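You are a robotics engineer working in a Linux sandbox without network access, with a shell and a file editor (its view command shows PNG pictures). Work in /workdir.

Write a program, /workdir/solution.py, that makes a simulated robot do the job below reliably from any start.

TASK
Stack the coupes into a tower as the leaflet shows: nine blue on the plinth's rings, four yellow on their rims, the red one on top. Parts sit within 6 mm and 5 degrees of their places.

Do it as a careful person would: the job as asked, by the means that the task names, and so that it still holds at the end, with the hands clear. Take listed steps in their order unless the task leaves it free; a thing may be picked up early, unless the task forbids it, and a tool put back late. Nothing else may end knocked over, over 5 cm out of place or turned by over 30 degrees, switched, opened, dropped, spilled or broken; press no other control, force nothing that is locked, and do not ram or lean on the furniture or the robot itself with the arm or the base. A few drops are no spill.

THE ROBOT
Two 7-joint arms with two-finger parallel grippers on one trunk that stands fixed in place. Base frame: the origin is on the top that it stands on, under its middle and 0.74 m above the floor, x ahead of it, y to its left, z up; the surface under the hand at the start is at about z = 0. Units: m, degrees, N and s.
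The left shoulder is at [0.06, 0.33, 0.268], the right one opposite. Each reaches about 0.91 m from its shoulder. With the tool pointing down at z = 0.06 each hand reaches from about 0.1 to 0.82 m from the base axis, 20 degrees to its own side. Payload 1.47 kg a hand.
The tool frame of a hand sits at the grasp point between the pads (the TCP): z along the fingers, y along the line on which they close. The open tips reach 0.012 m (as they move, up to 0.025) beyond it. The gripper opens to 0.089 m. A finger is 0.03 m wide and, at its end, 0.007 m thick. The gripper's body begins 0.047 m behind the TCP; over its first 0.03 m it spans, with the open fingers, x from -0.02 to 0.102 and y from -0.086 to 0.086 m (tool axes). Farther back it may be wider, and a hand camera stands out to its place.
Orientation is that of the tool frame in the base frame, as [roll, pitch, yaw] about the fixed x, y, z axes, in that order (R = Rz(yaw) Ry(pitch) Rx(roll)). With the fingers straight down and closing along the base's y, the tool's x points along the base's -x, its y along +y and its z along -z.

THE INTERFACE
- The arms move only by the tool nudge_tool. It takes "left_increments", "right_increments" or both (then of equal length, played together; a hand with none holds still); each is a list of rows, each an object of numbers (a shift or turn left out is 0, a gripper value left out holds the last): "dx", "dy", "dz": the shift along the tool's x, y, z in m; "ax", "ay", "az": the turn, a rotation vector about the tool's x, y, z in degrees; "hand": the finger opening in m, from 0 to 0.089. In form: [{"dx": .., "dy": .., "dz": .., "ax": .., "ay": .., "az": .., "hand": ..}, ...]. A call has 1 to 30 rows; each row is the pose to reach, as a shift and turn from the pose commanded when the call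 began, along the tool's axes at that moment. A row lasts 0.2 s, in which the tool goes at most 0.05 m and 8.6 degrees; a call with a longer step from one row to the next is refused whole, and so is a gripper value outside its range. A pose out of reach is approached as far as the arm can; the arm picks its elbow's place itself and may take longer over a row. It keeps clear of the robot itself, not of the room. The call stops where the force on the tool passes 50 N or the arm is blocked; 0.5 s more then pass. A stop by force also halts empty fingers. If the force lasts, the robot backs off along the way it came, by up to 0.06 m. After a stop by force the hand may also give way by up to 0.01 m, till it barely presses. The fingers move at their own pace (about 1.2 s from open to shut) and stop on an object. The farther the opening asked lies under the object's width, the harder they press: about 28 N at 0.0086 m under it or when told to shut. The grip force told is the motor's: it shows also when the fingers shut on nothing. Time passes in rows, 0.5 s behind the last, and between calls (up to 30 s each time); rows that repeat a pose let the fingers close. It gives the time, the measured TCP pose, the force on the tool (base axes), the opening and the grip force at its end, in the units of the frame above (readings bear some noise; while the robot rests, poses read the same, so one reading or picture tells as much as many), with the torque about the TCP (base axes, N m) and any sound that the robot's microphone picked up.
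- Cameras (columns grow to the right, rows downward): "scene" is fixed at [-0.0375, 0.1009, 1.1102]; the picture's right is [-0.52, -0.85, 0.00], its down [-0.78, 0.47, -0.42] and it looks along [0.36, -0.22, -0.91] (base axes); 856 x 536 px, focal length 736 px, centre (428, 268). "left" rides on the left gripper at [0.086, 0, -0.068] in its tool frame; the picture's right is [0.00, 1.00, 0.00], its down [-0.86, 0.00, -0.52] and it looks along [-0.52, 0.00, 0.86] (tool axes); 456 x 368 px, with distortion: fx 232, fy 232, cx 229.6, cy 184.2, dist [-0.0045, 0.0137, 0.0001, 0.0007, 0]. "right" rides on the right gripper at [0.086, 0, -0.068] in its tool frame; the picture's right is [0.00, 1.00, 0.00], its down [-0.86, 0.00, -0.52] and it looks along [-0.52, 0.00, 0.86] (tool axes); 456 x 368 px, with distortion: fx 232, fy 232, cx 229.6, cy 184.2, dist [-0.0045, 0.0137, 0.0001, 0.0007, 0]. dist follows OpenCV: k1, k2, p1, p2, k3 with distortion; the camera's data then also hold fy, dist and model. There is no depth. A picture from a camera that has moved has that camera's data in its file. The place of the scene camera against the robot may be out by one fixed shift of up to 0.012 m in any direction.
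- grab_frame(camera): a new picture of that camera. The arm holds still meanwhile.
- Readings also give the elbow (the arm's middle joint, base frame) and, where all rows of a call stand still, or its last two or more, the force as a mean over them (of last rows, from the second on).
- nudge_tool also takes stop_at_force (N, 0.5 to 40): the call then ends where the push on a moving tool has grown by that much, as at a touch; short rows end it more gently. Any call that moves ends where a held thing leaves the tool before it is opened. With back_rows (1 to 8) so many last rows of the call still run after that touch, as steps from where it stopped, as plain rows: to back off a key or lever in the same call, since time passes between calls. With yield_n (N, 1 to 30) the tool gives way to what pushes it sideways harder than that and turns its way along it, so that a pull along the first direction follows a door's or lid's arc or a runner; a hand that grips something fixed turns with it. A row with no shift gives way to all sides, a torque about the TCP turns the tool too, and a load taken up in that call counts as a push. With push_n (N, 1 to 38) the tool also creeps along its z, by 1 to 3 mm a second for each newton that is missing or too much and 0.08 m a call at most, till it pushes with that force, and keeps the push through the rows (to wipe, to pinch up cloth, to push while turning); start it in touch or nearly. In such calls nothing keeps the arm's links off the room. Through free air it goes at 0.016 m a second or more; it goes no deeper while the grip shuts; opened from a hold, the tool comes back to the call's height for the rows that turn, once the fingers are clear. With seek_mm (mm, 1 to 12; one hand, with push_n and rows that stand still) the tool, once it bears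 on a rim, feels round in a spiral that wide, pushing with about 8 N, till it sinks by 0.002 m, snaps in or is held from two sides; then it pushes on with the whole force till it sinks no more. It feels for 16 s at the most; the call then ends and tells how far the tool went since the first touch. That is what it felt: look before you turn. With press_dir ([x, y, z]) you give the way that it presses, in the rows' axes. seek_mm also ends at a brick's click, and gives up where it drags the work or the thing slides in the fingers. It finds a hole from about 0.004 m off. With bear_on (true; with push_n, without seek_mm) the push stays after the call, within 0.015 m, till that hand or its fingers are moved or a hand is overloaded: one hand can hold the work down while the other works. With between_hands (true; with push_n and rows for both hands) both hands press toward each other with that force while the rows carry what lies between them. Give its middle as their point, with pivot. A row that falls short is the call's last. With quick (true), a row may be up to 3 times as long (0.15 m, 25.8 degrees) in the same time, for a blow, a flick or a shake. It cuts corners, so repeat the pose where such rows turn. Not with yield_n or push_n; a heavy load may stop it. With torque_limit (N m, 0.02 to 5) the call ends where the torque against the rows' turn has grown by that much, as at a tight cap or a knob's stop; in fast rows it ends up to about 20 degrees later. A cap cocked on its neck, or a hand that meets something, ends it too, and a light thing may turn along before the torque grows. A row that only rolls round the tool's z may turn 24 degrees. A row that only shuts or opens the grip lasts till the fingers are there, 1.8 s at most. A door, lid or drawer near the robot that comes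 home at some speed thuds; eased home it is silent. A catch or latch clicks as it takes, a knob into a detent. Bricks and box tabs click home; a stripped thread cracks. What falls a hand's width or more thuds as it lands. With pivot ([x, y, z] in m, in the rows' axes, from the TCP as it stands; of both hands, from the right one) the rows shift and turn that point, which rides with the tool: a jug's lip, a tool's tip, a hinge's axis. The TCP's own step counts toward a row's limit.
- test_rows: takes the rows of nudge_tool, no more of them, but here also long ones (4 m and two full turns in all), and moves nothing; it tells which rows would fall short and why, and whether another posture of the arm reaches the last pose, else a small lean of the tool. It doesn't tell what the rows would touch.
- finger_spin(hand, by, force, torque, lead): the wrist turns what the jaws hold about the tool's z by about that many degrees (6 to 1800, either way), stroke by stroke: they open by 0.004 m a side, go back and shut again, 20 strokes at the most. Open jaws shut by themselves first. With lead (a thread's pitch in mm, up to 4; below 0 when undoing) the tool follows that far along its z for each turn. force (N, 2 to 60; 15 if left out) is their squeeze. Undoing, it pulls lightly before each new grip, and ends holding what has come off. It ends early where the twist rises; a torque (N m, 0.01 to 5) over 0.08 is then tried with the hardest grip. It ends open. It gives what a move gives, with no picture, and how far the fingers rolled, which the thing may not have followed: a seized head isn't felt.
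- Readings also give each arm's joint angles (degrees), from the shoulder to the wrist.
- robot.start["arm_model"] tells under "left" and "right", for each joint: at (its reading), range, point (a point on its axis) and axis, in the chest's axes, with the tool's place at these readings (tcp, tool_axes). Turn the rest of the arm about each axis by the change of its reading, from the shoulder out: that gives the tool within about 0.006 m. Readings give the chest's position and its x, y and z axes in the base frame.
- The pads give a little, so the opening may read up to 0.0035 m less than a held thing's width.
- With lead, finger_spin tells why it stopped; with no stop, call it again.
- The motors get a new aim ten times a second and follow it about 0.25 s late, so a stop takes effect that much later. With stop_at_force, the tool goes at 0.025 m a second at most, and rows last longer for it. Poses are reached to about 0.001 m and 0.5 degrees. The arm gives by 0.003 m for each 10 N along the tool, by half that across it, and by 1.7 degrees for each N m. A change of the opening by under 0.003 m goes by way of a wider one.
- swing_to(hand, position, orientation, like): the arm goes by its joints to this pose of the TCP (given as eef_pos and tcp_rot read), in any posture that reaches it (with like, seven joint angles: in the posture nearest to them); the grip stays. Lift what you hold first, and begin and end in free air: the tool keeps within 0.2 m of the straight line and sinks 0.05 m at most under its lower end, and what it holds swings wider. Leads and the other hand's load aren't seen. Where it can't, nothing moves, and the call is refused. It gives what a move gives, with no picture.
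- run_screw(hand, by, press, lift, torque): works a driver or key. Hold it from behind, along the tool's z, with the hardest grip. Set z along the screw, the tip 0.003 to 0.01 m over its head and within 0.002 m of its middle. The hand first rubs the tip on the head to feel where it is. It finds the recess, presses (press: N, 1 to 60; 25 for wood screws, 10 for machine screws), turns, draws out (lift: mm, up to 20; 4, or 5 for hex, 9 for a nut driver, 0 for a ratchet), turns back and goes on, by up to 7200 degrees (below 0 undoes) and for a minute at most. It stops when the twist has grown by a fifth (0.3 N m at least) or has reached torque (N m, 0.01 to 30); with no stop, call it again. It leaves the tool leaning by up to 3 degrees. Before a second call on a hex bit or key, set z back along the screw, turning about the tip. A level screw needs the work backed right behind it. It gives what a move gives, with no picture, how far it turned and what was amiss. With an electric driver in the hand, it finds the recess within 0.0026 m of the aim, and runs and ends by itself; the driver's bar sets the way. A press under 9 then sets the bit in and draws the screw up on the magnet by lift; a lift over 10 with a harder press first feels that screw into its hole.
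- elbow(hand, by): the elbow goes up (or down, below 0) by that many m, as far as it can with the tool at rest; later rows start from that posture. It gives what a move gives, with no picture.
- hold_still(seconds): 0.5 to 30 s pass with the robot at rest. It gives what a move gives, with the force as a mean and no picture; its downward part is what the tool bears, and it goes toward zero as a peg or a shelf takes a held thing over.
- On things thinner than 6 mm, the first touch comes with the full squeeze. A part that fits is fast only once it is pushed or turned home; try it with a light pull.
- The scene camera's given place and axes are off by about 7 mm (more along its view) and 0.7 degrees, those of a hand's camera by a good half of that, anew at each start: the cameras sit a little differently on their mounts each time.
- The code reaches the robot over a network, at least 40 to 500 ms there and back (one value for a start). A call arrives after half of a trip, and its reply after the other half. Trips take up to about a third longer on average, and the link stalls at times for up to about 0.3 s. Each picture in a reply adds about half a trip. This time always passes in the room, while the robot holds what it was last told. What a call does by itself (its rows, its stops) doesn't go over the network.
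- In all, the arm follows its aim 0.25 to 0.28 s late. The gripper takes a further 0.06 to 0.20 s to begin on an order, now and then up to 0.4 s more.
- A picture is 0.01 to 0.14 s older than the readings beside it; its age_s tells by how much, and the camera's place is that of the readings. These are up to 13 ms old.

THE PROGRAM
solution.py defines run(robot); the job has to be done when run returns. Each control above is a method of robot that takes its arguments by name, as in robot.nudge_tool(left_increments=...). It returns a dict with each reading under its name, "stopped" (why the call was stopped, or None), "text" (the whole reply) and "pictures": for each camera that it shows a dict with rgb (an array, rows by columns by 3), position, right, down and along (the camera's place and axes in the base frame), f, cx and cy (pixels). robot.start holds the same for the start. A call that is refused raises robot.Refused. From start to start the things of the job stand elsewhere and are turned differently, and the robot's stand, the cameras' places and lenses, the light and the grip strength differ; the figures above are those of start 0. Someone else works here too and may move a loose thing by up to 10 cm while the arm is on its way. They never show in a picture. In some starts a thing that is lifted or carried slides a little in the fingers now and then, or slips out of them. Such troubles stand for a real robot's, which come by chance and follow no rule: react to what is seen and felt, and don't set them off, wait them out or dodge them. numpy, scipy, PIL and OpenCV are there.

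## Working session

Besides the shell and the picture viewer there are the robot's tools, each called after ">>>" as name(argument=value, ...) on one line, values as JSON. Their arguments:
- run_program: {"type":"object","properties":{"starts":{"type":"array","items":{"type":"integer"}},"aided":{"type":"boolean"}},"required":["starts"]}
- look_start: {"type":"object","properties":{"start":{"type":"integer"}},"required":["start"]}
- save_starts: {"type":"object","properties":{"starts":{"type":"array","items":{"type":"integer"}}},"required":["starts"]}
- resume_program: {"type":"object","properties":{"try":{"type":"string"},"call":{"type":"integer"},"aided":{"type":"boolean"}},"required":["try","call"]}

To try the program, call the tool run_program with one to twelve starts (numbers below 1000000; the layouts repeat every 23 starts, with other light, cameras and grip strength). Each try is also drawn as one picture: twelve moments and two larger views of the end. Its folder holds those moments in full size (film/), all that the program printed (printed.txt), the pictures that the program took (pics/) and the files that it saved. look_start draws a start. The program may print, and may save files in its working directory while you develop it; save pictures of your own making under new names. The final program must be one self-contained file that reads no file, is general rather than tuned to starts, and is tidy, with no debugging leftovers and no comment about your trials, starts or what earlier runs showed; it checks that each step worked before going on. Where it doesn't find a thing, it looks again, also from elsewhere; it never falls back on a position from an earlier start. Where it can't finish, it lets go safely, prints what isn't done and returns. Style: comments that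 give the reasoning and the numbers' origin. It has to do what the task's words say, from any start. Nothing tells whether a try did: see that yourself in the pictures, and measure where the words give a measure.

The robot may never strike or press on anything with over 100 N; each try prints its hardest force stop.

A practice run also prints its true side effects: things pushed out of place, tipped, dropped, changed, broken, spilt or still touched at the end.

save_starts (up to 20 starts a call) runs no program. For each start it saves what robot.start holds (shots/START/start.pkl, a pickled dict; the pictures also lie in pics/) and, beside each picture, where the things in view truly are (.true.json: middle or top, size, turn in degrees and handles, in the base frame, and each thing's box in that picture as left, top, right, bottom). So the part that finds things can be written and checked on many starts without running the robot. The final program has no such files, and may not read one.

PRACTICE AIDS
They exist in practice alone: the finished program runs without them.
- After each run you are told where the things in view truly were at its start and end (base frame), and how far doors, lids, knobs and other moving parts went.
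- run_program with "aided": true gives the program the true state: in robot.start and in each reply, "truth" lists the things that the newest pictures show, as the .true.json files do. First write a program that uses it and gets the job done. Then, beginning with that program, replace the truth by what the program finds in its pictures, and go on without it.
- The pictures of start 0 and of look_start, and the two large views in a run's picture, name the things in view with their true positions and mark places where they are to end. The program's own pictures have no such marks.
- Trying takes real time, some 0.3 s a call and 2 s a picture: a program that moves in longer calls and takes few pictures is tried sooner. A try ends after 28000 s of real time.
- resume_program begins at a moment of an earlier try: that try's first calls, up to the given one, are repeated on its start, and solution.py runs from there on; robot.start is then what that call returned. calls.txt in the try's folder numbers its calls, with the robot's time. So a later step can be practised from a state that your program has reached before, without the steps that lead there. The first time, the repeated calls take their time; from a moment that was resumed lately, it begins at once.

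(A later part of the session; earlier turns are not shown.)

```bash
cd /workdir/dev; cat lg.py; cat views.py; cat p1_vision.py | sed -n 1,290p
```

```text
import sys, pickle, numpy as np
np.set_printoptions(suppress=True, linewidth=200)
def load(r): return pickle.load(open(f'/workdir/runs/{r}/log.pkl','rb'))
if __name__=='__main__':
    L=load(sys.argv[1]); a,b=int(sys.argv[2]),int(sys.argv[3])
    for i,(n,k,r) in list(enumerate(L))[a:b+1]:
        s='left' if 'left_increments' in k or k.get('hand')=='left' or k.get('camera')=='left' else 'right'
        if n in('nudge_tool','swing_to'):
            print(i,n,s,len(k.get(s+'_increments',[])),'t',r.get('t'),np.round(r[s+'_eef_pos'],3),np.round(r[s+'_tcp_rot']),np.round(r[s+'_joint angles']),'gap',r[s+'_finger_gap'],'F',r[s+'_wrist_force'],(r['stopped'] or '')[:70])
        else: print(i,n,k.get('camera',''),r.get('text','')[:60] if n=='test_rows' else '')
"""Calibrated views of a logged run: [(call, view, reading, truth)]."""
import sys, types, glob, os
sys.dont_write_bytecode = True
sys.path.insert(0, '/workdir')
import numpy as np, cv2, lg, solution as S
S.OUT = None; S.dbg = lambda *a: None
def files(run): return sorted(glob.glob(f'/workdir/runs/{run}/pics/*.png'), key=lambda f: int(os.path.basename(f).split('_')[0]))[3:]
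def rgb(run, i, cam): return cv2.imread(f'/workdir/runs/{run}/pics/000_{cam}.png' if i is None else files(run)[i])[..., ::-1].copy()
class Run:
    def __init__(self, run):
        self.run, self.L = run, lg.load(run); L = self.L
        st = dict(L[0][2]); st['pictures'] = {c: dict(p, rgb=rgb(run, None, c)) for c, p in st['pictures'].items()}
        rob = types.SimpleNamespace(start=st); self.arms = [S.Arm(rob, s) for s in ('left', 'right')]
        self.scene = S.Scene(rob, self.arms); self.calls = [i for i, x in enumerate(L) if x[0] == 'grab_frame']
        assert len(files(run)) == len(self.calls), (len(files(run)), len(self.calls))
        vs = [self.view(i) for i in self.calls if L[i][1]['camera'] != 'scene' and i < 45][:6] + [self.view(i) for i in self.calls[:10] if L[i][1]['camera'] == 'scene'][-1:]
        self.counts = [S.follow_plinth(v, S.search_plinth(v))[1] for v in vs]
        sight = [(v, p) for v in vs if (p := S.plinth_in(v)) is not None]
        self.scene.plinth, m, self.err = S.calibrate(sight); self.scene.mounts.update(m)
    def at(self, i):
        r = next(x[2] for x in self.L[:i + 1][::-1] if 'left_eef_pos' in x[2])
        for a in self.arms:
            a.reading = r; a.pose = a.pose_at(a.read('eef_pos'), a.outward * a.angles[6]); a.pose = a.measured()
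    def view(self, i):
        self.at(i); cam = self.L[i][1]['camera']
        return self.scene.view({a.side: a for a in self.arms}.get(cam), {cam: dict(self.L[i][2]['pictures'][cam], rgb=rgb(self.run, self.calls.index(i), cam))})
    def truth(self, i): return [t for t in self.L[i][2].get('truth') or [] if t['name'].endswith('coupe')]
"""Stack fourteen coupes into the leaflet's tower: 3 x 3 blue, 2 x 2 yellow, one red.

The plinth's rings calibrate the hand cameras, which then find the coupes. Each coupe is
gripped round its bowl from above, measured in the hand, set down by touch and looked at
again. Lengths are in m, angles in degrees, and places in the base frame.
"""
import copy
from collections import Counter, namedtuple
from contextlib import suppress
from itertools import chain, islice, product

import cv2
import numpy as np
from scipy import ndimage
from scipy.optimize import least_squares
from scipy.sparse import coo_matrix
from scipy.sparse.csgraph import dijkstra
from scipy.spatial import KDTree
from scipy.spatial.distance import cdist
from scipy.spatial.transform import Rotation

# ---------------------------------------------------------------- the things' measures

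# A coupe as circles (radius, height over its sole), fitted to the edge of its colour in
# calibrated pictures. That edge lies up to 1 mm inside the true one.
HEIGHT, BOWL_RADIUS, FOOT_RADIUS = 0.078, 0.028, 0.024
BOWL = ((0.0278, HEIGHT), (0.0268, 0.064), (0.0250, 0.056), (0.0205, 0.049), (0.0105, 0.041))
FOOT = ((0.0235, 0.0), (0.0233, 0.0025))
STEM = ((0.004, 0.003), (0.004, 0.041))

# The plinth: a square slate with 3 x 3 gold rings, measured in calibrated pictures.
PLINTH_TOP, PLINTH_HALF, PITCH, RING_RADIUS = 0.012, 0.105, 0.062, 0.0256
RINGS = np.array([(i, j) for i in (-1, 0, 1) for j in (-1, 0, 1)], float)

# The table's half width. The leaflet stands within 0.06 of its middle.
TABLE_HALF = 0.63

# The leaflet leans back at 60 degrees. Its print, in 2 cm cells from dark (#) to white (.),
# serves to find it: it is an obstacle, and the coupes drawn on it must not count.
LEAFLET_SLOPE, LEAFLET_CELL = 60.0, 0.02
LEAFLET = (
    ".+++++++++...........",
    "...++..++............",
    "......++.....+.......",
    ".........++......+...",
    "..+#+...+###+...++...",
    ".+####+.+###....+++..",
    ".+###+..+++++..++++..",
    "....+....+++....++...",
    ".....................",
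    "..........+....+++++.",
    ".........+++..+#####.",
    "...+.....##++.+#####.",
    "...++...+###+.+#####.",
    "..+++...+###+.+#####.",
    "..........+....+++++.",
)

# Weights of white-balanced R, G, B that sum to zero, so that any grey gives 0, and that
# give 0 or less for the two other colours. Over the pixel's brightness, a coupe gives 0.12
# to 0.4 and the room less than 0.04.
CHROMA = {"blue": (-0.5, -0.5, 1.0), "yellow": (0.0, 1.0, -1.0), "red": (1.0, -1.5, 0.5)}
TINT_NONE, TINT_FULL = 0.04, 0.10


def unit(angle):
    """The horizontal unit vector(s) with this heading."""
    return np.stack([np.cos(np.radians(angle)), np.sin(np.radians(angle))], -1)


def heading(vector):
    return np.degrees(np.arctan2(vector[1], vector[0]))


def wrap(angle):
    return (angle + 180.0) % 360.0 - 180.0


def turned(points, angle):
    """Plane points turned about the origin."""
    return np.asarray(points) @ np.array([unit(angle), unit(angle + 90.0)])


def at_height(points, z):
    points = np.asarray(points, float)
    return np.concatenate([points, np.full(points.shape[:-1] + (1,), z)], -1)


def circles(profile, count):
    around = unit(np.arange(count) * 360.0 / count)
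    return np.concatenate([at_height(radius * around, z) for radius, z in profile])


def disc_kernel(radius, cell):
    reach = int(radius / cell)
    y, x = np.mgrid[-reach:reach + 1, -reach:reach + 1] * cell
    kernel = (np.hypot(x, y) <= radius).astype(np.float32)
    return kernel / kernel.sum()


def table_grid(cell):
    """Points [row, column, xy] over all of the table that the arms can reach."""
    return np.stack(np.meshgrid(np.arange(-0.16, 0.80, cell), np.arange(-0.86, 0.86, cell),
                                indexing="ij"), -1)


# ---------------------------------------------------------------- pictures

def white_of(rgb):
    """A camera's colour cast: the median of its brighter greys, which the table dominates."""
    pixels = rgb.reshape(-1, 3).astype(np.float32)
    top = pixels.max(1)
    greys = pixels[(top - pixels.min(1) < 0.4 * top) & (top < 250)]
    return np.median(greys[greys.sum(1) >= np.percentile(greys.sum(1), 60)], 0)


class View:
    """A white-balanced picture, its camera's geometry, and the robot as balls (x, y, z, radius)."""

    def __init__(self, camera, picture, white, mount, robot):
        self.camera, self.robot = camera, robot
        self.given = (np.array(picture["position"], float),
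                      np.array([picture[axis] for axis in ("right", "down", "along")], float))
        self.focal = np.array([picture["f"], picture.get("fy", picture["f"])])
        self.centre = np.array([picture["cx"], picture["cy"]])
        self.dist = np.array(picture.get("dist", np.zeros(5)), float)
        rgb = picture["rgb"].astype(np.float32) / white
        self.grey = rgb.mean(2)
        self.chroma = {colour: rgb @ np.float32(weights) for colour, weights in CHROMA.items()}
        # The 0.25 keeps the grain of black things from counting as colour.
        self.tint = {colour: np.clip((chroma / (3 * self.grey + 0.25) - TINT_NONE)
                                     / (TINT_FULL - TINT_NONE), 0, 1)
                     for colour, chroma in self.chroma.items()}
        self.clear = np.ones(self.grey.shape, np.float32)
        self.remount(mount)

    def remount(self, mount):
        """Correct the given pose by a shift and a rotation vector in the camera's axes."""
        position, axes = self.given
        self.position = position + mount[:3] @ axes
        self.axes = Rotation.from_rotvec(mount[3:]).as_matrix() @ axes

    def project(self, points):
        q = (points - self.position) @ self.axes.T
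        depth = np.maximum(q[..., 2], 1e-3)
        x, y = (np.clip(q[..., i] / depth, -3, 3) for i in (0, 1))
        k1, k2, p1, p2, k3 = self.dist
        r2 = x * x + y * y
        radial = 1 + r2 * (k1 + r2 * (k2 + r2 * k3))
        bent = np.stack([x * radial + 2 * p1 * x * y + p2 * (r2 + 2 * x * x),
                         y * radial + 2 * p2 * x * y + p1 * (r2 + 2 * y * y)], -1)
        return bent * self.focal + self.centre

    def on_plane(self, pixels, z):
        """Where the rays through these pixels meet the level plane at z."""
        flat = cv2.undistortPoints(((pixels - self.centre) / self.focal).reshape(-1, 1, 2),
                                   np.eye(3), self.dist).reshape(-1, 2)
        rays = at_height(flat, 1.0) @ self.axes
        return (self.position + rays * ((z - self.position[2]) / rays[:, 2:]))[:, :2]

    @staticmethod
    def sample(image, pixels):
        return ndimage.map_coordinates(image, [pixels[..., 1], pixels[..., 0]], order=1)

    def shows(self, points):
        """Which points are in the picture, not masked and not behind the robot."""
        rays, balls, radii = points - self.position, self.robot[:, :3] - self.position, self.robot[:, 3] + 0.015
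        outside = np.linalg.norm(balls, axis=1) > radii
        lengths, dots = (rays ** 2).sum(-1, keepdims=True), rays @ balls.T
        nearest = np.clip(dots / lengths, 0, 1)
        hidden = (balls ** 2).sum(1) - 2 * nearest * dots + nearest ** 2 * lengths < radii ** 2
        return (self.sample(self.clear, self.project(points)) > 0.99) & ~(hidden & outside).any(-1)

    def silhouette(self, parts):
        """The pixels covered by convex parts, each given by its corner points."""
        mask = np.zeros(self.grey.shape, np.uint8)
        for part in parts:
            part = part[(part - self.position) @ self.axes[2] > 0.005]
            if len(part) < 3:
                continue
            hull = cv2.convexHull(np.round(self.project(part) * 4).astype(np.int32))
            cv2.fillConvexPoly(mask, hull, 1, shift=2)
        return mask > 0

    def without(self, parts):
        """A copy in which nothing is read where these parts are seen."""
        view = copy.copy(self)
        view.clear = self.clear * ~self.silhouette(parts)
        return view


# ---------------------------------------------------------------- plinth and calibration
# A plinth is [x, y, heading, z] of its middle ring.

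def on_plinth(plinth, cells):
    return plinth[:2] + turned(PITCH * np.asarray(cells), plinth[2])


def search_plinth(view):
    """The plinth that best fits nine bright rings on dark ground in one view."""
    cell = 0.002
    grid = table_grid(cell)
    grey = view.sample(view.grey, view.project(at_height(grid, PLINTH_TOP)))
    ground = cv2.morphologyEx(grey, cv2.MORPH_OPEN, np.ones((7, 7), np.uint8))
    lines = np.minimum((grey - ground) / (ground + 0.1), 0.5) * (ground < 0.6)
    y, x = np.mgrid[-16:17, -16:17] * cell
    ring = np.exp(-0.5 * ((np.hypot(x, y) - RING_RADIUS) / cell) ** 2)
    inside = np.hypot(x, y) < RING_RADIUS - 0.008
    response = cv2.filter2D(lines, -1, (ring / ring.sum() - inside / inside.sum()).astype(np.float32))
    fits = []
    for angle in range(-45, 45, 2):
        rings = [np.roll(response, -shift, (0, 1))
                 for shift in np.round(turned(RINGS * PITCH, angle) / cell).astype(int)]
        # The weakest ring counts too: six rings alone would also fit one pitch aside.
        score = np.mean(rings, 0) + np.min(rings, 0)
        fits.append((score.max(), *grid.reshape(-1, 2)[score.argmax()], angle, PLINTH_TOP))
    return np.array(max(fits)[1:])


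def ring_pixels(view, plinth, reach):
    """Pixels on the rings' middle lines within reach of where they should be, and their ring."""
    steps = np.linspace(-reach, reach, 41)
    spokes = unit(np.arange(0, 360, 15))[:, None] * (RING_RADIUS + steps)[:, None]
    pixels = view.project(at_height(on_plinth(plinth, RINGS)[:, None, None] + spokes, plinth[3]))
    grey = view.sample(view.grey, pixels)
    ground, peak = np.percentile(grey, 30, -1), grey.max(-1)
    weight = np.maximum(grey - (ground + peak)[..., None] / 2, 0) + 1e-9
    weight /= weight.sum(-1, keepdims=True)
    middle = weight @ steps
    spread = np.sqrt((weight * (steps - middle[..., None]) ** 2).sum(-1))
    # A ring is one thin line with slate on both sides and no coupe in front.
    good = ((peak > 1.4 * ground + 0.05) & (spread < 0.0011) & (np.abs(middle) < reach - 0.0015)
            & (view.sample(view.clear, pixels).min(-1) > 0.99)
            & (view.sample(np.maximum.reduce(list(view.tint.values())), pixels)[..., [0, -1]].max(-1) < 0.5))
    return (weight[..., None] * pixels).sum(2)[good], np.nonzero(good)[0]


def ring_errors(view, plinth, pixels, rings):
    """How far these pixels lie from their rings, in mm."""
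    spokes = view.on_plane(pixels, plinth[3]) - on_plinth(plinth, RINGS)[rings]
    return (np.linalg.norm(spokes, axis=1) - RING_RADIUS) * 1000


def follow_plinth(view, plinth):
    """Refine the plinth in one view: (plinth, how many of the rings' 216 points agree).

    Its height is left free, for a camera's own may be out by 0.01 or more.
    """
    agreeing = 0
    for reach in (0.007, 0.005, 0.004, 0.004):
        found = ring_pixels(view, plinth, reach)
        if len(found[1]) < 20:
            return plinth, 0
        fit = least_squares(lambda p: np.append(ring_errors(view, p, *found), (p[3] - PLINTH_TOP) / 0.01), plinth,
                            x_scale=(1e-3, 1e-3, 1.0, 1e-3), loss="soft_l1", f_scale=0.4)
        plinth, agreeing = fit.x, int((np.abs(fit.fun[:-1]) < 1.0).sum())
    return plinth, agreeing


def plinth_in(view):
    """The plinth as this view shows it, or None. Six rings, or 144 points, would also fit one pitch aside."""
    plinth, agreeing = follow_plinth(view, search_plinth(view))
    dbg("cal", view.camera, agreeing, plinth.round(4))  #D
    return plinth if agreeing > 150 else None


def calibrate(sightings):
    """Fit the cameras' mounts and the plinth to (view, the plinth in that view) pairs.

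    Turning the wrist between views shows a mount's shift; moving sideways shows its turn.
    Returns the plinth, the mounts by camera and the rings' typical error in mm.
    """
    cameras = sorted({view.camera for view, _ in sightings})
    first = sightings[0][1][:3]
    # The plinth looks the same after a quarter turn, but its rings must keep their numbers.
    found = [ring_pixels(view, plinth - (0, 0, 90 * round((plinth[2] - first[2]) / 90), 0), 0.004)
             for view, plinth in sightings]
    # The mounts' stated errors, 4 mm and 0.4 degrees, hold what the views leave open.
    spread = np.tile([0.004] * 3 + [np.radians(0.4)] * 3, len(cameras))

    def errors(values):
        mounts = dict(zip(cameras, values[3:].reshape(-1, 6)))
        parts = [values[3:] / spread]
        for (view, _), points in zip(sightings, found):
            view.remount(mounts[view.camera])
            parts.append(ring_errors(view, np.append(values[:3], PLINTH_TOP), *points))
        return np.concatenate(parts)

    fit = least_squares(errors, np.append(first, np.zeros(len(spread))), loss="soft_l1", f_scale=0.5,
                        x_scale=np.append((1e-3, 1e-3, 0.1), spread / 4))
```

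```bash
cd /workdir/dev; cat p1_vision.py | sed -n 290,580p
```

```text
                        x_scale=np.append((1e-3, 1e-3, 0.1), spread / 4))
    typical = np.median(np.abs(errors(fit.x)))
    return np.append(fit.x[:3], PLINTH_TOP), dict(zip(cameras, fit.x[3:].reshape(-1, 6))), typical


# ---------------------------------------------------------------- table and leaflet
# A leaflet is [x, y, heading] of the middle of its lower edge; it leans along the heading.

def leaflet_points(leaflet, across, up):
    flat = np.stack([up * np.cos(np.radians(LEAFLET_SLOPE)), across], -1)
    height = up * np.sin(np.radians(LEAFLET_SLOPE))
    return np.concatenate([leaflet[:2] + turned(flat, leaflet[2]), height[..., None]], -1)


def leaflet_sheet(leaflet, cell, margin=0.0):
    """Points all over the sheet, about a cell apart."""
    half, length = len(LEAFLET[0]) * LEAFLET_CELL / 2 + margin, len(LEAFLET) * LEAFLET_CELL + margin
    across, up = np.meshgrid(np.linspace(-half, half, int(2 * half / cell) + 2),
                             np.linspace(0, length, int(length / cell) + 2))
    return leaflet_points(leaflet, across.ravel(), up.ravel())


def search_leaflet(views):
    """The leaflet whose print correlates best with the views: (correlation, leaflet)."""
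    shades = np.array([["#+.".index(mark) for mark in row] for row in LEAFLET], float).ravel()
    row, column = np.indices((len(LEAFLET), len(LEAFLET[0]))).reshape(2, -1)
    across = ((len(LEAFLET[0]) - 1) / 2 - column) * LEAFLET_CELL
    up = (len(LEAFLET) - row) * LEAFLET_CELL
    blurred = [cv2.GaussianBlur(view.grey, (0, 0), view.focal[0] / 100) for view in views]

    def scores(places, angle):
        points = leaflet_points(np.array([0, 0, angle]), across, up) + at_height(places, 0)[:, None]
        total, count = 0.0, 0.0
        for view, grey in zip(views, blurred):
            pixels = view.project(points)
            weight = view.sample(view.clear, pixels)
            seen = weight.sum(1, keepdims=True) + 1e-6
            a, b = (values - (weight * values).sum(1, keepdims=True) / seen
                    for values in (view.sample(grey, pixels), shades))
            sums = [(weight * product).sum(1) for product in (a * b, a * a, b * b)]
            total = total + seen[:, 0] * sums[0] / np.sqrt(sums[1] * sums[2] + 1e-6)
            count = count + seen[:, 0]
        # A glimpse of a few cells can match anything, so it needs more to score.
        return total / (count + len(shades) / 2)

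    best = (0.0, np.array([0.55, 0.0, 0.0]))
    for span, step, angles in (((0.2, 0.5), 0.02, (0,)), ((0.04, 0.04), 0.008, range(-15, 16, 3))):
        offsets = np.meshgrid(*(np.arange(-reach, reach + step / 2, step) for reach in span))
        places = best[1][:2] + np.stack(offsets, -1).reshape(-1, 2)
        for angle in angles:
            score = scores(places, angle)
            if score.max() > best[0]:
                best = (score.max(), np.append(places[score.argmax()], angle))
    return best


def search_table(views, near):
    """The y of the table's middle, by the darker ground beyond both edges: (score, y)."""
    middles = near + np.arange(-0.072, 0.074, 0.004)
    steps, count = 0.0, 0
    for view, side in product(views, (1, -1)):
        strips = [at_height(np.stack(np.meshgrid(np.arange(-0.08, 0.68, 0.008), middles + side * (TABLE_HALF + out)), -1), 0)
                  for out in (-0.012, 0.012)]
        inner, outer = (np.log(view.sample(view.grey, view.project(strip)) + 0.05) for strip in strips)
        # Seen at under 30 degrees, an edge shifts by centimetres with the camera's error.
        steep = np.linalg.norm(strips[0] - view.position, axis=-1) < 2 * view.position[2]
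        shown = view.shows(strips[0]) & view.shows(strips[1]) & steep
        steps, count = steps + (np.clip((inner - outer) / 0.15, 0, 1) * shown).sum(1), count + shown.sum(1)
    score = ndimage.uniform_filter1d(steps / (count + 20), 3)
    return score.max(), middles[score.argmax()]


# ---------------------------------------------------------------- coupes

SHELL = np.concatenate([
    circles([(BOWL_RADIUS, HEIGHT), (BOWL_RADIUS, 0.071), (BOWL_RADIUS, 0.064), (0.026, 0.056), (0.022, 0.049),
             (0.012, 0.041), (FOOT_RADIUS, 0.002)], 36),
    circles([(0.004, z) for z in np.arange(0.006, 0.04, 0.008)], 3)])


class Coupe:
    """A coupe's colour and pose: the middle of its sole, and axes with z toward its rim."""

    def __init__(self, colour, sole, axes=Rotation.identity()):
        self.colour, self.sole, self.axes = colour, np.array(sole, float), axes

    @property
    def axis(self):
        return self.axes.apply([0, 0, 1.0])

    @property
    def tilt(self):
        return np.degrees(np.arccos(np.clip(self.axis[2], -1, 1)))

    @property
    def fallen(self):
        return self.tilt > 8

    @property
    def lying(self):
        """Neither on its foot nor on its rim."""
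        return 8 < self.tilt < 172

    def along(self, height):
        return self.sole + height * self.axis

    def place(self, points):
        return self.sole + self.axes.apply(points)

    def parts(self, count=24, margin=0.0):
        """Bowl, foot and stem, each as the corners of a convex body."""
        return [self.place(circles(np.add(profile, (margin, 0)), count)) for profile in (BOWL, FOOT, STEM)]

    def shell(self):
        """Points all over it, no more than 8 mm apart."""
        return self.place(SHELL)

    def clearance(self, points):
        """The least distance between these points and the cylinder that holds it."""
        local = self.axes.apply(points - self.sole, inverse=True)
        return np.hypot(np.maximum(np.hypot(local[:, 0], local[:, 1]) - BOWL_RADIUS, 0),
                        np.maximum(np.abs(local[:, 2] - HEIGHT / 2) - HEIGHT / 2 + 0.004, 0)).min()

    def moved(self, change):
        """Shifted by change[:3], and tipped about its own x and y through its bowl's middle."""
        axes = self.axes * Rotation.from_rotvec([change[3], change[4], 0], degrees=True)
        pivot = HEIGHT - 0.01
        return Coupe(self.colour, self.along(pivot) + change[:3] - axes.apply([0, 0, pivot]), axes)


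def bodies(coupes, margin=0.0):
    """The convex parts of all these coupes."""
    return [part for coupe in coupes for part in coupe.parts(margin=margin)]


OUTWARD = unit(np.arange(0, 360, 7.5))


def outline_edges(view, coupe, reach):
    """Match the model's outline to colour edges up to reach (m) away.

    Returns model points, outward picture normals, the edges' places along the normals and
    their weights, and the number of outline points that are in plain view.
    """
    bowl, foot = circles(BOWL, 96), circles(FOOT, 96)
    pixels = [view.project(coupe.place(part)) for part in (bowl, foot)]
    extents = [part @ OUTWARD.T for part in pixels]
    picks = [extent.argmax(0) for extent in extents]
    points = np.concatenate([bowl[picks[0]], foot[picks[1]]])
    starts = np.concatenate([pixels[0][picks[0]], pixels[1][picks[1]]])
    normals = np.concatenate([OUTWARD, OUTWARD])
    # Where bowl and foot overlap, neither is outline.
    shown = np.concatenate([(extents[i][picks[i]] - extents[1 - i].max(0)).max(1) > 2 for i in (0, 1)])
    shown &= view.sample(view.clear, starts) > 0.99

    span = int(max(2 * reach * view.focal[0] / np.linalg.norm(coupe.along(0.05) - view.position), 4))
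    steps = np.arange(-span - 8, span + 9) / 2
    rays = starts[:, None] + steps[:, None] * normals[:, None]
    tint = view.sample(view.tint[coupe.colour], rays)
    fall = -ndimage.gaussian_filter1d(view.sample(view.chroma[coupe.colour], rays), 1.5, order=1)
    inside = ndimage.maximum_filter1d(tint, 5)[:, 3:-13]
    outside = ndimage.uniform_filter1d(tint, 3)[:, 14:-2]
    clear = ndimage.minimum_filter1d(view.sample(view.clear, rays), 13)[:, 8:-8] > 0.99
    peak = (fall == ndimage.maximum_filter1d(fall, 3))[:, 8:-8]
    edge = fall[:, 8:-8] * (peak & (inside > 0.6) & (outside < 0.4) & clear)
    best = (edge * (1 - 0.5 * np.abs(steps[8:-8]) / steps[-9])).argmax(1)
    index = np.arange(len(best))
    left, top, right = (fall[index, best + 8 + i] for i in (-1, 0, 1))
    good = shown & (edge[index, best] > 0.008)
    fine = (left - right) / np.minimum(2 * (left - 2 * top + right), -1e-9)
    places = (starts * normals).sum(1) + steps[best + 8] + fine / 2
    # Rim and foot have crisp edges; reflections wash the colour out of the bowl's flank.
    weights = np.where((points[:, 2] < 0.01) | (points[:, 2] > HEIGHT - 0.001), 1.0, 0.25)
    return points[good], normals[good], places[good], weights[good], int(shown.sum())


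def fit_coupe(views, coupe, freedom, reaches=(0.008, 0.004, 0.002)):
    """Fit a coupe's outline in the views: (coupe, share of its visible outline that agrees).

    freedom holds, row by row, the changes (as Coupe.moved takes them) that are to be expected.
    """
    freedom = np.asarray(freedom, float)
    amounts, share = np.zeros(len(freedom)), 0.0
    for reach in reaches:
        edges = [outline_edges(view, coupe.moved(amounts @ freedom), reach) for view in views]
        weights = np.concatenate([edge[3] for edge in edges])
        if len(weights) < 10:
            return coupe, 0.0

        def errors(values):
            trial = coupe.moved(values @ freedom)
            gaps = [(view.project(trial.place(points)) * normals).sum(1) - places
                    for view, (points, normals, places, _, _) in zip(views, edges) if len(points)]
            return np.append(np.concatenate(gaps) * weights, 0.5 * values)

        fit = least_squares(errors, amounts, loss="soft_l1", f_scale=0.3, xtol=1e-3, ftol=1e-3)
        amounts = fit.x
        share = (np.abs(fit.fun[:len(weights)]) < 0.8).sum() / max(sum(edge[4] for edge in edges), 30)
    return coupe.moved(amounts @ freedom), share


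STANDING = ((0.02, 0, 0, 0, 0), (0, 0.02, 0, 0, 0))
ANYHOW = np.diag((0.02, 0.02, 0.02, 20, 20))


def coverage(view, coupe):
    """(share of the coupe's visible silhouette that has its colour, share that is visible)."""
    points = coupe.place(circles(((0.02, 0.072), (0.011, 0.06), (0.017, 0.002)), 16))
    shown = view.shows(points)
    return view.sample(view.tint[coupe.colour], view.project(points[shown])).sum() / max(shown.sum(), 1), shown.mean()


def standing_coupes(view, z=0.0):
    """All coupes in a view that stand at height z, each with its share of agreeing outline.

    Seen from anywhere, such a coupe's colour covers a disc at the rim's height and one at
    the foot's, one right over the other.
    """
    cell = 0.004
    grid = table_grid(cell)
    levels = [(view.project(at_height(grid, z + height)), disc_kernel(radius, cell))
              for radius, height in ((0.026, 0.074), (0.022, 0.002))]
    found = []
    for colour, tint in view.tint.items():
        score = np.minimum(*(cv2.filter2D(view.sample(tint * view.clear, pixels), -1, kernel)
                             for pixels, kernel in levels))
        for _ in range(30):
            index = np.unravel_index(score.argmax(), score.shape)
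            if score[index] < 0.6:
                break
            coupe, share = fit_coupe([view], Coupe(colour, at_height(grid[index], z)), STANDING)
            score[np.linalg.norm(grid - grid[index], axis=-1) < 0.03] = 0
            found.append((coupe, share))
    return found


def bowl_places(views, colour, near):
    """Places near another, the likeliest first, where rays through thick patches of a colour cross."""
    grid = table_grid(0.006).reshape(-1, 2)
    grid = grid[np.linalg.norm(grid - near, axis=1) < 0.17]
    points = np.concatenate([at_height(grid, z) for z in np.arange(0.016, 0.24, 0.008)])
    score, backers = np.zeros(len(points)), np.zeros(len(points))
    for view in views:
        # What is masked may hide more of a bowl, so it doesn't make a patch thinner.
        patches = cv2.medianBlur(np.uint8((view.tint[colour] > 0.5) | (view.clear < 0.5)), 3)
        pixels = view.project(points)
        seen = view.sample(view.clear, pixels) > 0.5
        thickness = (view.sample(cv2.distanceTransform(patches, cv2.DIST_L2, 3), pixels)
                     * ((points - view.position) @ view.axes[2]) / view.focal[0])
        score += seen * (np.minimum(thickness, BOWL_RADIUS) - 0.006)
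        backers += seen & (thickness > 0.010)
    score[backers < 2] = 0
    while score.max(initial=0) > 0.012:
        place = points[score.argmax()]
        score[np.linalg.norm(points - place, axis=1) < 0.03] = 0
        yield place


def explained(views, coupe):
    """The coloured less the uncoloured area under a coupe's silhouettes, in bowls."""
    total = 0.0
    for view in views:
        under = view.silhouette(coupe.parts(12))
        scale = (np.linalg.norm(coupe.along(0.05) - view.position) / view.focal[0] / BOWL_RADIUS) ** 2 / np.pi
        total += scale * ((2 * view.tint[coupe.colour][under] - 1) * view.clear[under]).sum()
    return total


def stray_coupe(views, colour, near):
    """The coupe near a place, in any attitude, that best explains the views' patches of a colour, or None."""
    attitudes = [Rotation.from_euler("yz", (tilt, angle), degrees=True) for tilt in (0, 30, 60, 87, 115, 145, 180)
                 for angle in np.linspace(0, 360, int(16 * np.sin(np.radians(tilt))) + 1, endpoint=False)]
    fits = []
    for place in islice(bowl_places(views, colour, near), 3):
        trials = [Coupe(colour, place - axes.apply([0, 0, 0.06]), axes) for axes in attitudes]
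        for trial in sorted(trials, key=lambda trial: -explained(views, trial))[:4]:
            coupe, share = fit_coupe(views, trial, ANYHOW, reaches=(0.014, 0.01, 0.006, 0.004, 0.002))
            if share > 0.5 and coupe.shell()[:, 2].min() > -0.006:
                fits.append((explained(views, coupe) * share, coupe))
    if fits: dbg("  stray fits", [(round(g, 2), c.along(0.06).round(3), round(c.tilt)) for g, c in fits])  #D
    gain, coupe = max(fits, key=lambda fit: fit[0], default=(0.0, None))
    return coupe if gain > 0.6 else None
```

```bash
cd /workdir/runs; sed -n '/EXP gap/,$p' 020_start7/dbg.txt | cut -c1-200 | head -60; echo -----; sed -n '/EXP skew/,$p' 020_start17/dbg.txt | cut -c1-200 | sed -n '1,3p;17,50p'
```

```text
[191] EXP gap to leaflet 0.089
[198] ROLLED left [0.434 0.1   0.029] [ 0.044 -0.   ]
[199]   hint [0.434 0.1  ] ['yellow']
[205]   stray fits [(np.float64(1.41), array([0.424, 0.111, 0.027]), 88), (np.float64(1.38), array([0.424, 0.111, 0.027]), 88), (np.float64(1.42), array([0.424, 0.111, 0.027]), 88), (np.float64(1.37),
[205]   stray yellow [0.4255 0.0903 0.026 ] 88 95
[205] searched; missing [] 8
[205] EXP gap to leaflet 0.099
[212] ROLLED left [0.426 0.091 0.026] [0.044 0.004]
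[213]   hint [0.426 0.091] ['yellow']
[219]   stray fits [(np.float64(1.57), array([0.437, 0.11 , 0.027]), 88), (np.float64(1.58), array([0.438, 0.11 , 0.027]), 88), (np.float64(1.58), array([0.438, 0.11 , 0.027]), 88), (np.float64(1.58),
[219]   stray yellow [0.4397 0.0896 0.026 ] 88 96
[219] searched; missing [] 8
[219] EXP gap to leaflet 0.086
[226] ROLLED left [0.44  0.09  0.026] [0.044 0.005]
[227]   hint [0.44 0.09] ['yellow']
[233]   stray fits [(np.float64(1.68), array([0.456, 0.113, 0.026]), 88), (np.float64(1.66), array([0.456, 0.113, 0.027]), 88), (np.float64(1.67), array([0.456, 0.113, 0.027]), 88), (np.float64(1.65),
[233]   stray yellow [0.4575 0.0919 0.0256] 88 95
[233] searched; missing [] 8
[233] EXP gap to leaflet 0.067
[240] ROLLED left [0.458 0.092 0.026] [0.044 0.004]
[241]   hint [0.458 0.092] ['yellow']
[247]   stray fits [(np.float64(1.62), array([0.481, 0.112, 0.026]), 87), (np.float64(1.64), array([0.481, 0.112, 0.026]), 87), (np.float64(1.61), array([0.481, 0.112, 0.026]), 87)]
[247]   stray yellow [0.4831 0.0915 0.0255] 87 95
[247] searched; missing [] 8
[247] EXP done
[254] pick left yellow [0.4864 0.0524 0.0238] moved [-0.2 -0.2  0. ] gap 0.0557 28.4 twist -94 pitch 20.0
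[258]   held [-0.3  0.4 -1.8] tilt 89.6 0.85 gap 0.0557
[261]   down True [-0.2 -0.2 -2.2]
[264] None: off by [-2.1 -4.5  0. ] mm 0.39 left 520.3 [0.44  0.22  0.028]
[264] TROUBLE the coupe is not where it was let go [   0.419    0.267    0.076  171.9     11.    -106.3  ] 
[267]   hint [0.44 0.22] ['yellow']
[273]   stray fits [(np.float64(1.47), array([0.418, 0.275, 0.027]), 88), (np.float64(1.43), array([0.418, 0.275, 0.027]), 88), (np.float64(1.54), array([0.418, 0.275, 0.027]), 88)]
[273]   stray yellow [0.4256 0.2559 0.0263] 88 111
[273] searched; missing [] 8
[285]   tower blue at [-1.0, -1.0] 0.9 [-1.2  0.1  0. ] [-1.2 -1.1 -0. ]
[285]   tower blue at [-1.0, 0.0] 0.82 [-0.9  0.   0. ] [-2.8 -1.4 -0. ]
[285]   tower blue at [-1.0, 1.0] 0.88 [-0.7 -0.   0. ] [-1.5 -0.9 -0. ]
[285]   tower blue at [0.0, -1.0] 0.76 [-0.4 -0.4  0. ] [-1.3 -2.3 -0. ]
[285]   tower blue at [0.0, 0.0] 0.88 [-0.3 -0.4  0. ] [-0.8 -0.2 -0. ]
[285]   tower blue at [1.0, -1.0] 0.96 [-0.5 -0.6  0. ] [-0.9 -2.  -0. ]
[290] pick left red [0.5093 0.3323 0.    ] moved [-0.5  0.7  0. ] gap 0.0548 27.8 twist 104 pitch 0.0
[294]   held [-1.  -0.1  1. ] tilt 0.2 0.98 gap 0.0548
[297]   down True [ 0.4 -1.2  0.5]
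[300] None: off by [-0.  -0.6  0. ] mm 0.97 left 586.7 [ 0.44 -0.17  0.  ]
[308] pick right yellow [0.4403 0.2193 0.0249] moved [ 0.4 -0.3  0. ] gap 0.0546 27.5 twist -128 pitch 0.0
[308]   DETOUR right 5 True
[317]   held [-1.7 -1.3 -1.1] tilt 86.7 0.65 gap 0.0546
[320]   down True [ 0.  -0.7  0.1]
[323] None: off by [-0.8 -1.5  0. ] mm 0.45 right 635.7 [ 0.38  -0.41   0.028]
[330] pick right yellow [ 0.3804 -0.2702  0.    ] moved [2.2 0.6 0. ] gap 0.055 27.9 twist -89 pitch 0.0
[334]   held [1.  0.2 0.4] tilt 1.3 0.88 gap 0.055
[337]   down True [-0.9  0.5  0.9]
[340] None: off by [-1.6  1.2  0. ] mm 0.87 right 667.5 [0.38 0.19 0.  ]
[340]   no leave right [ 0.379 -0.412  0.028] -101 -44 -> [ 0.38 -0.38  0.  ] -44 no first [ 0.047 -0.009  0.139  0.047  0.169] [  0.42  -0.44   0.14 180.    45.96 -53.86]
[348] pick right yellow [ 0.3803 -0.4078  0.028 ] moved [1.1 3.8 0. ] gap 0.0538 27.8 twist -102 pitch -44.0
[355]   held [ 0.9  1.2 -2.7] tilt 3.1 0.94 gap 0.0538
[358]   down True [ 0.5 -0.2  0.9]
[361] None: off by [ 0.4 -0.4  0. ] mm 0.88 right 714.5 [ 0.44 -0.41  0.  ]
[361]   DETOUR right 3 False
[370] pick left blue [0.4145 0.3914 0.    ] moved [-0.3  0.2  0. ] gap 0.0544 27.7 twist 0 pitch 0.0
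-----
[202] EXP skew 35
[213] pick right yellow [ 0.4317 -0.1627  0.028 ] moved [-1.4  0.  -0. ] gap 0.0401 0.0 twist -69 pitch 0.0
[213] EXP failed Traceback (most recent call last):
    raise Trouble("the fingers did not close on a bowl")
<run_path>.Trouble: the fingers did not close on a bowl

[217]   hint [ 0.432 -0.202] ['yellow']
[223]   stray fits [(np.float64(1.76), array([ 0.422, -0.222,  0.026]), 89), (np.float64(1.76), array([ 0.422, -0.222,  0.026]), 88), (np.float64(1.75), array([ 0.422, -0.221,  0.026]), 89)]
[223]   stray yellow [ 0.4263 -0.2009  0.0251] 89 -102
[223] searched; missing [] 8
[235]   tower blue at [-1.0, 0.0] 0.79 [0.9 0.1 0. ] [ 1.5  1.4 -0. ]
[235]   tower blue at [-1.0, 1.0] 0.75 [0.6 0.2 0. ] [ 0.   1.3 -0. ]
[235]   tower blue at [0.0, 0.0] 0.7 [0.6 0.4 0. ] [ 0.1  1.6 -0. ]
[235]   tower blue at [0.0, 1.0] 0.61 [0.9 0.7 0. ] [ 0.4  1.  -0. ]
[235]   tower blue at [1.0, 0.0] 0.74 [-0.2  0.6  0. ] [-0.4  1.8 -0. ]
[235]   tower blue at [1.0, 1.0] 0.74 [0.6 0.4 0. ] [-0.1  1.7 -0. ]
[239]   shifted red [0.148 0.04  0.   ] right 0.66
[243] pick right yellow [ 0.4337 -0.161   0.0241] moved [-0.5  1.8  0. ] gap 0.0537 28.0 twist -117 pitch 32.0
[252]   held [-2.7  1.5  0.1] tilt 0.3 0.47 gap 0.0537
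[255]   down True [-0.2  0.9 -0.5]
[258] None: off by [0.4 0.2 0. ] mm 0.98 right 411.9 [ 0.44 -0.23  0.  ]
[269] pick left blue [0.3928 0.2396 0.    ] moved [-0.4 -1.   0. ] gap 0.0555 28.0 twist 0 pitch 0.0
[273]   held [ 0.4 -1.3  2.9] tilt 0.1 0.92 gap 0.0555
[276]   down True [-0.2 -0.3  3.6]
[277]   held [ 0.4 -0.1  1.9] tilt 0.5 0.98 gap 0.0555
[280] blue at [-1.0, -1.0]: off by [-0.6 -0.2 -0. ] mm 0.77 left 445.3 [ 0.3216 -0.0673  0.012 ]
[285] pick left blue [0.4474 0.3473 0.    ] moved [ 0.6 -0.9  0. ] gap 0.0559 27.4 twist 0 pitch 0.0
[289]   held [ 1.  -1.6  2.4] tilt 0.6 0.87 gap 0.0559
[292]   down True [-0.3 -0.4  2.8]
[293]   held [0.  0.9 2.1] tilt 0.4 0.93 gap 0.0559
[296] blue at [0.0, -1.0]: off by [-0.7  0.8 -0. ] mm 0.86 left 472.0 [ 0.3836 -0.067   0.012 ]
[301]   shifted red [0.145 0.047 0.   ] right 0.87
[305] pick right blue [0.2038 0.1809 0.    ] moved [-1.3 -0.8  0. ] gap 0.0539 28.1 twist -75 pitch 0.0
[309]   held [ 0.7 -1.8  3.4] tilt 2.2 0.89 gap 0.0539
[312]   down True [-0.3  0.1  3.2]
[313]   held [-1.1  0.8  1.6] tilt 0.1 0.92 gap 0.0539
[316] blue at [1.0, -1.0]: off by [-1.7  1.1 -0. ] mm 0.87 right 504.3 [ 0.4456 -0.0666  0.012 ]
```

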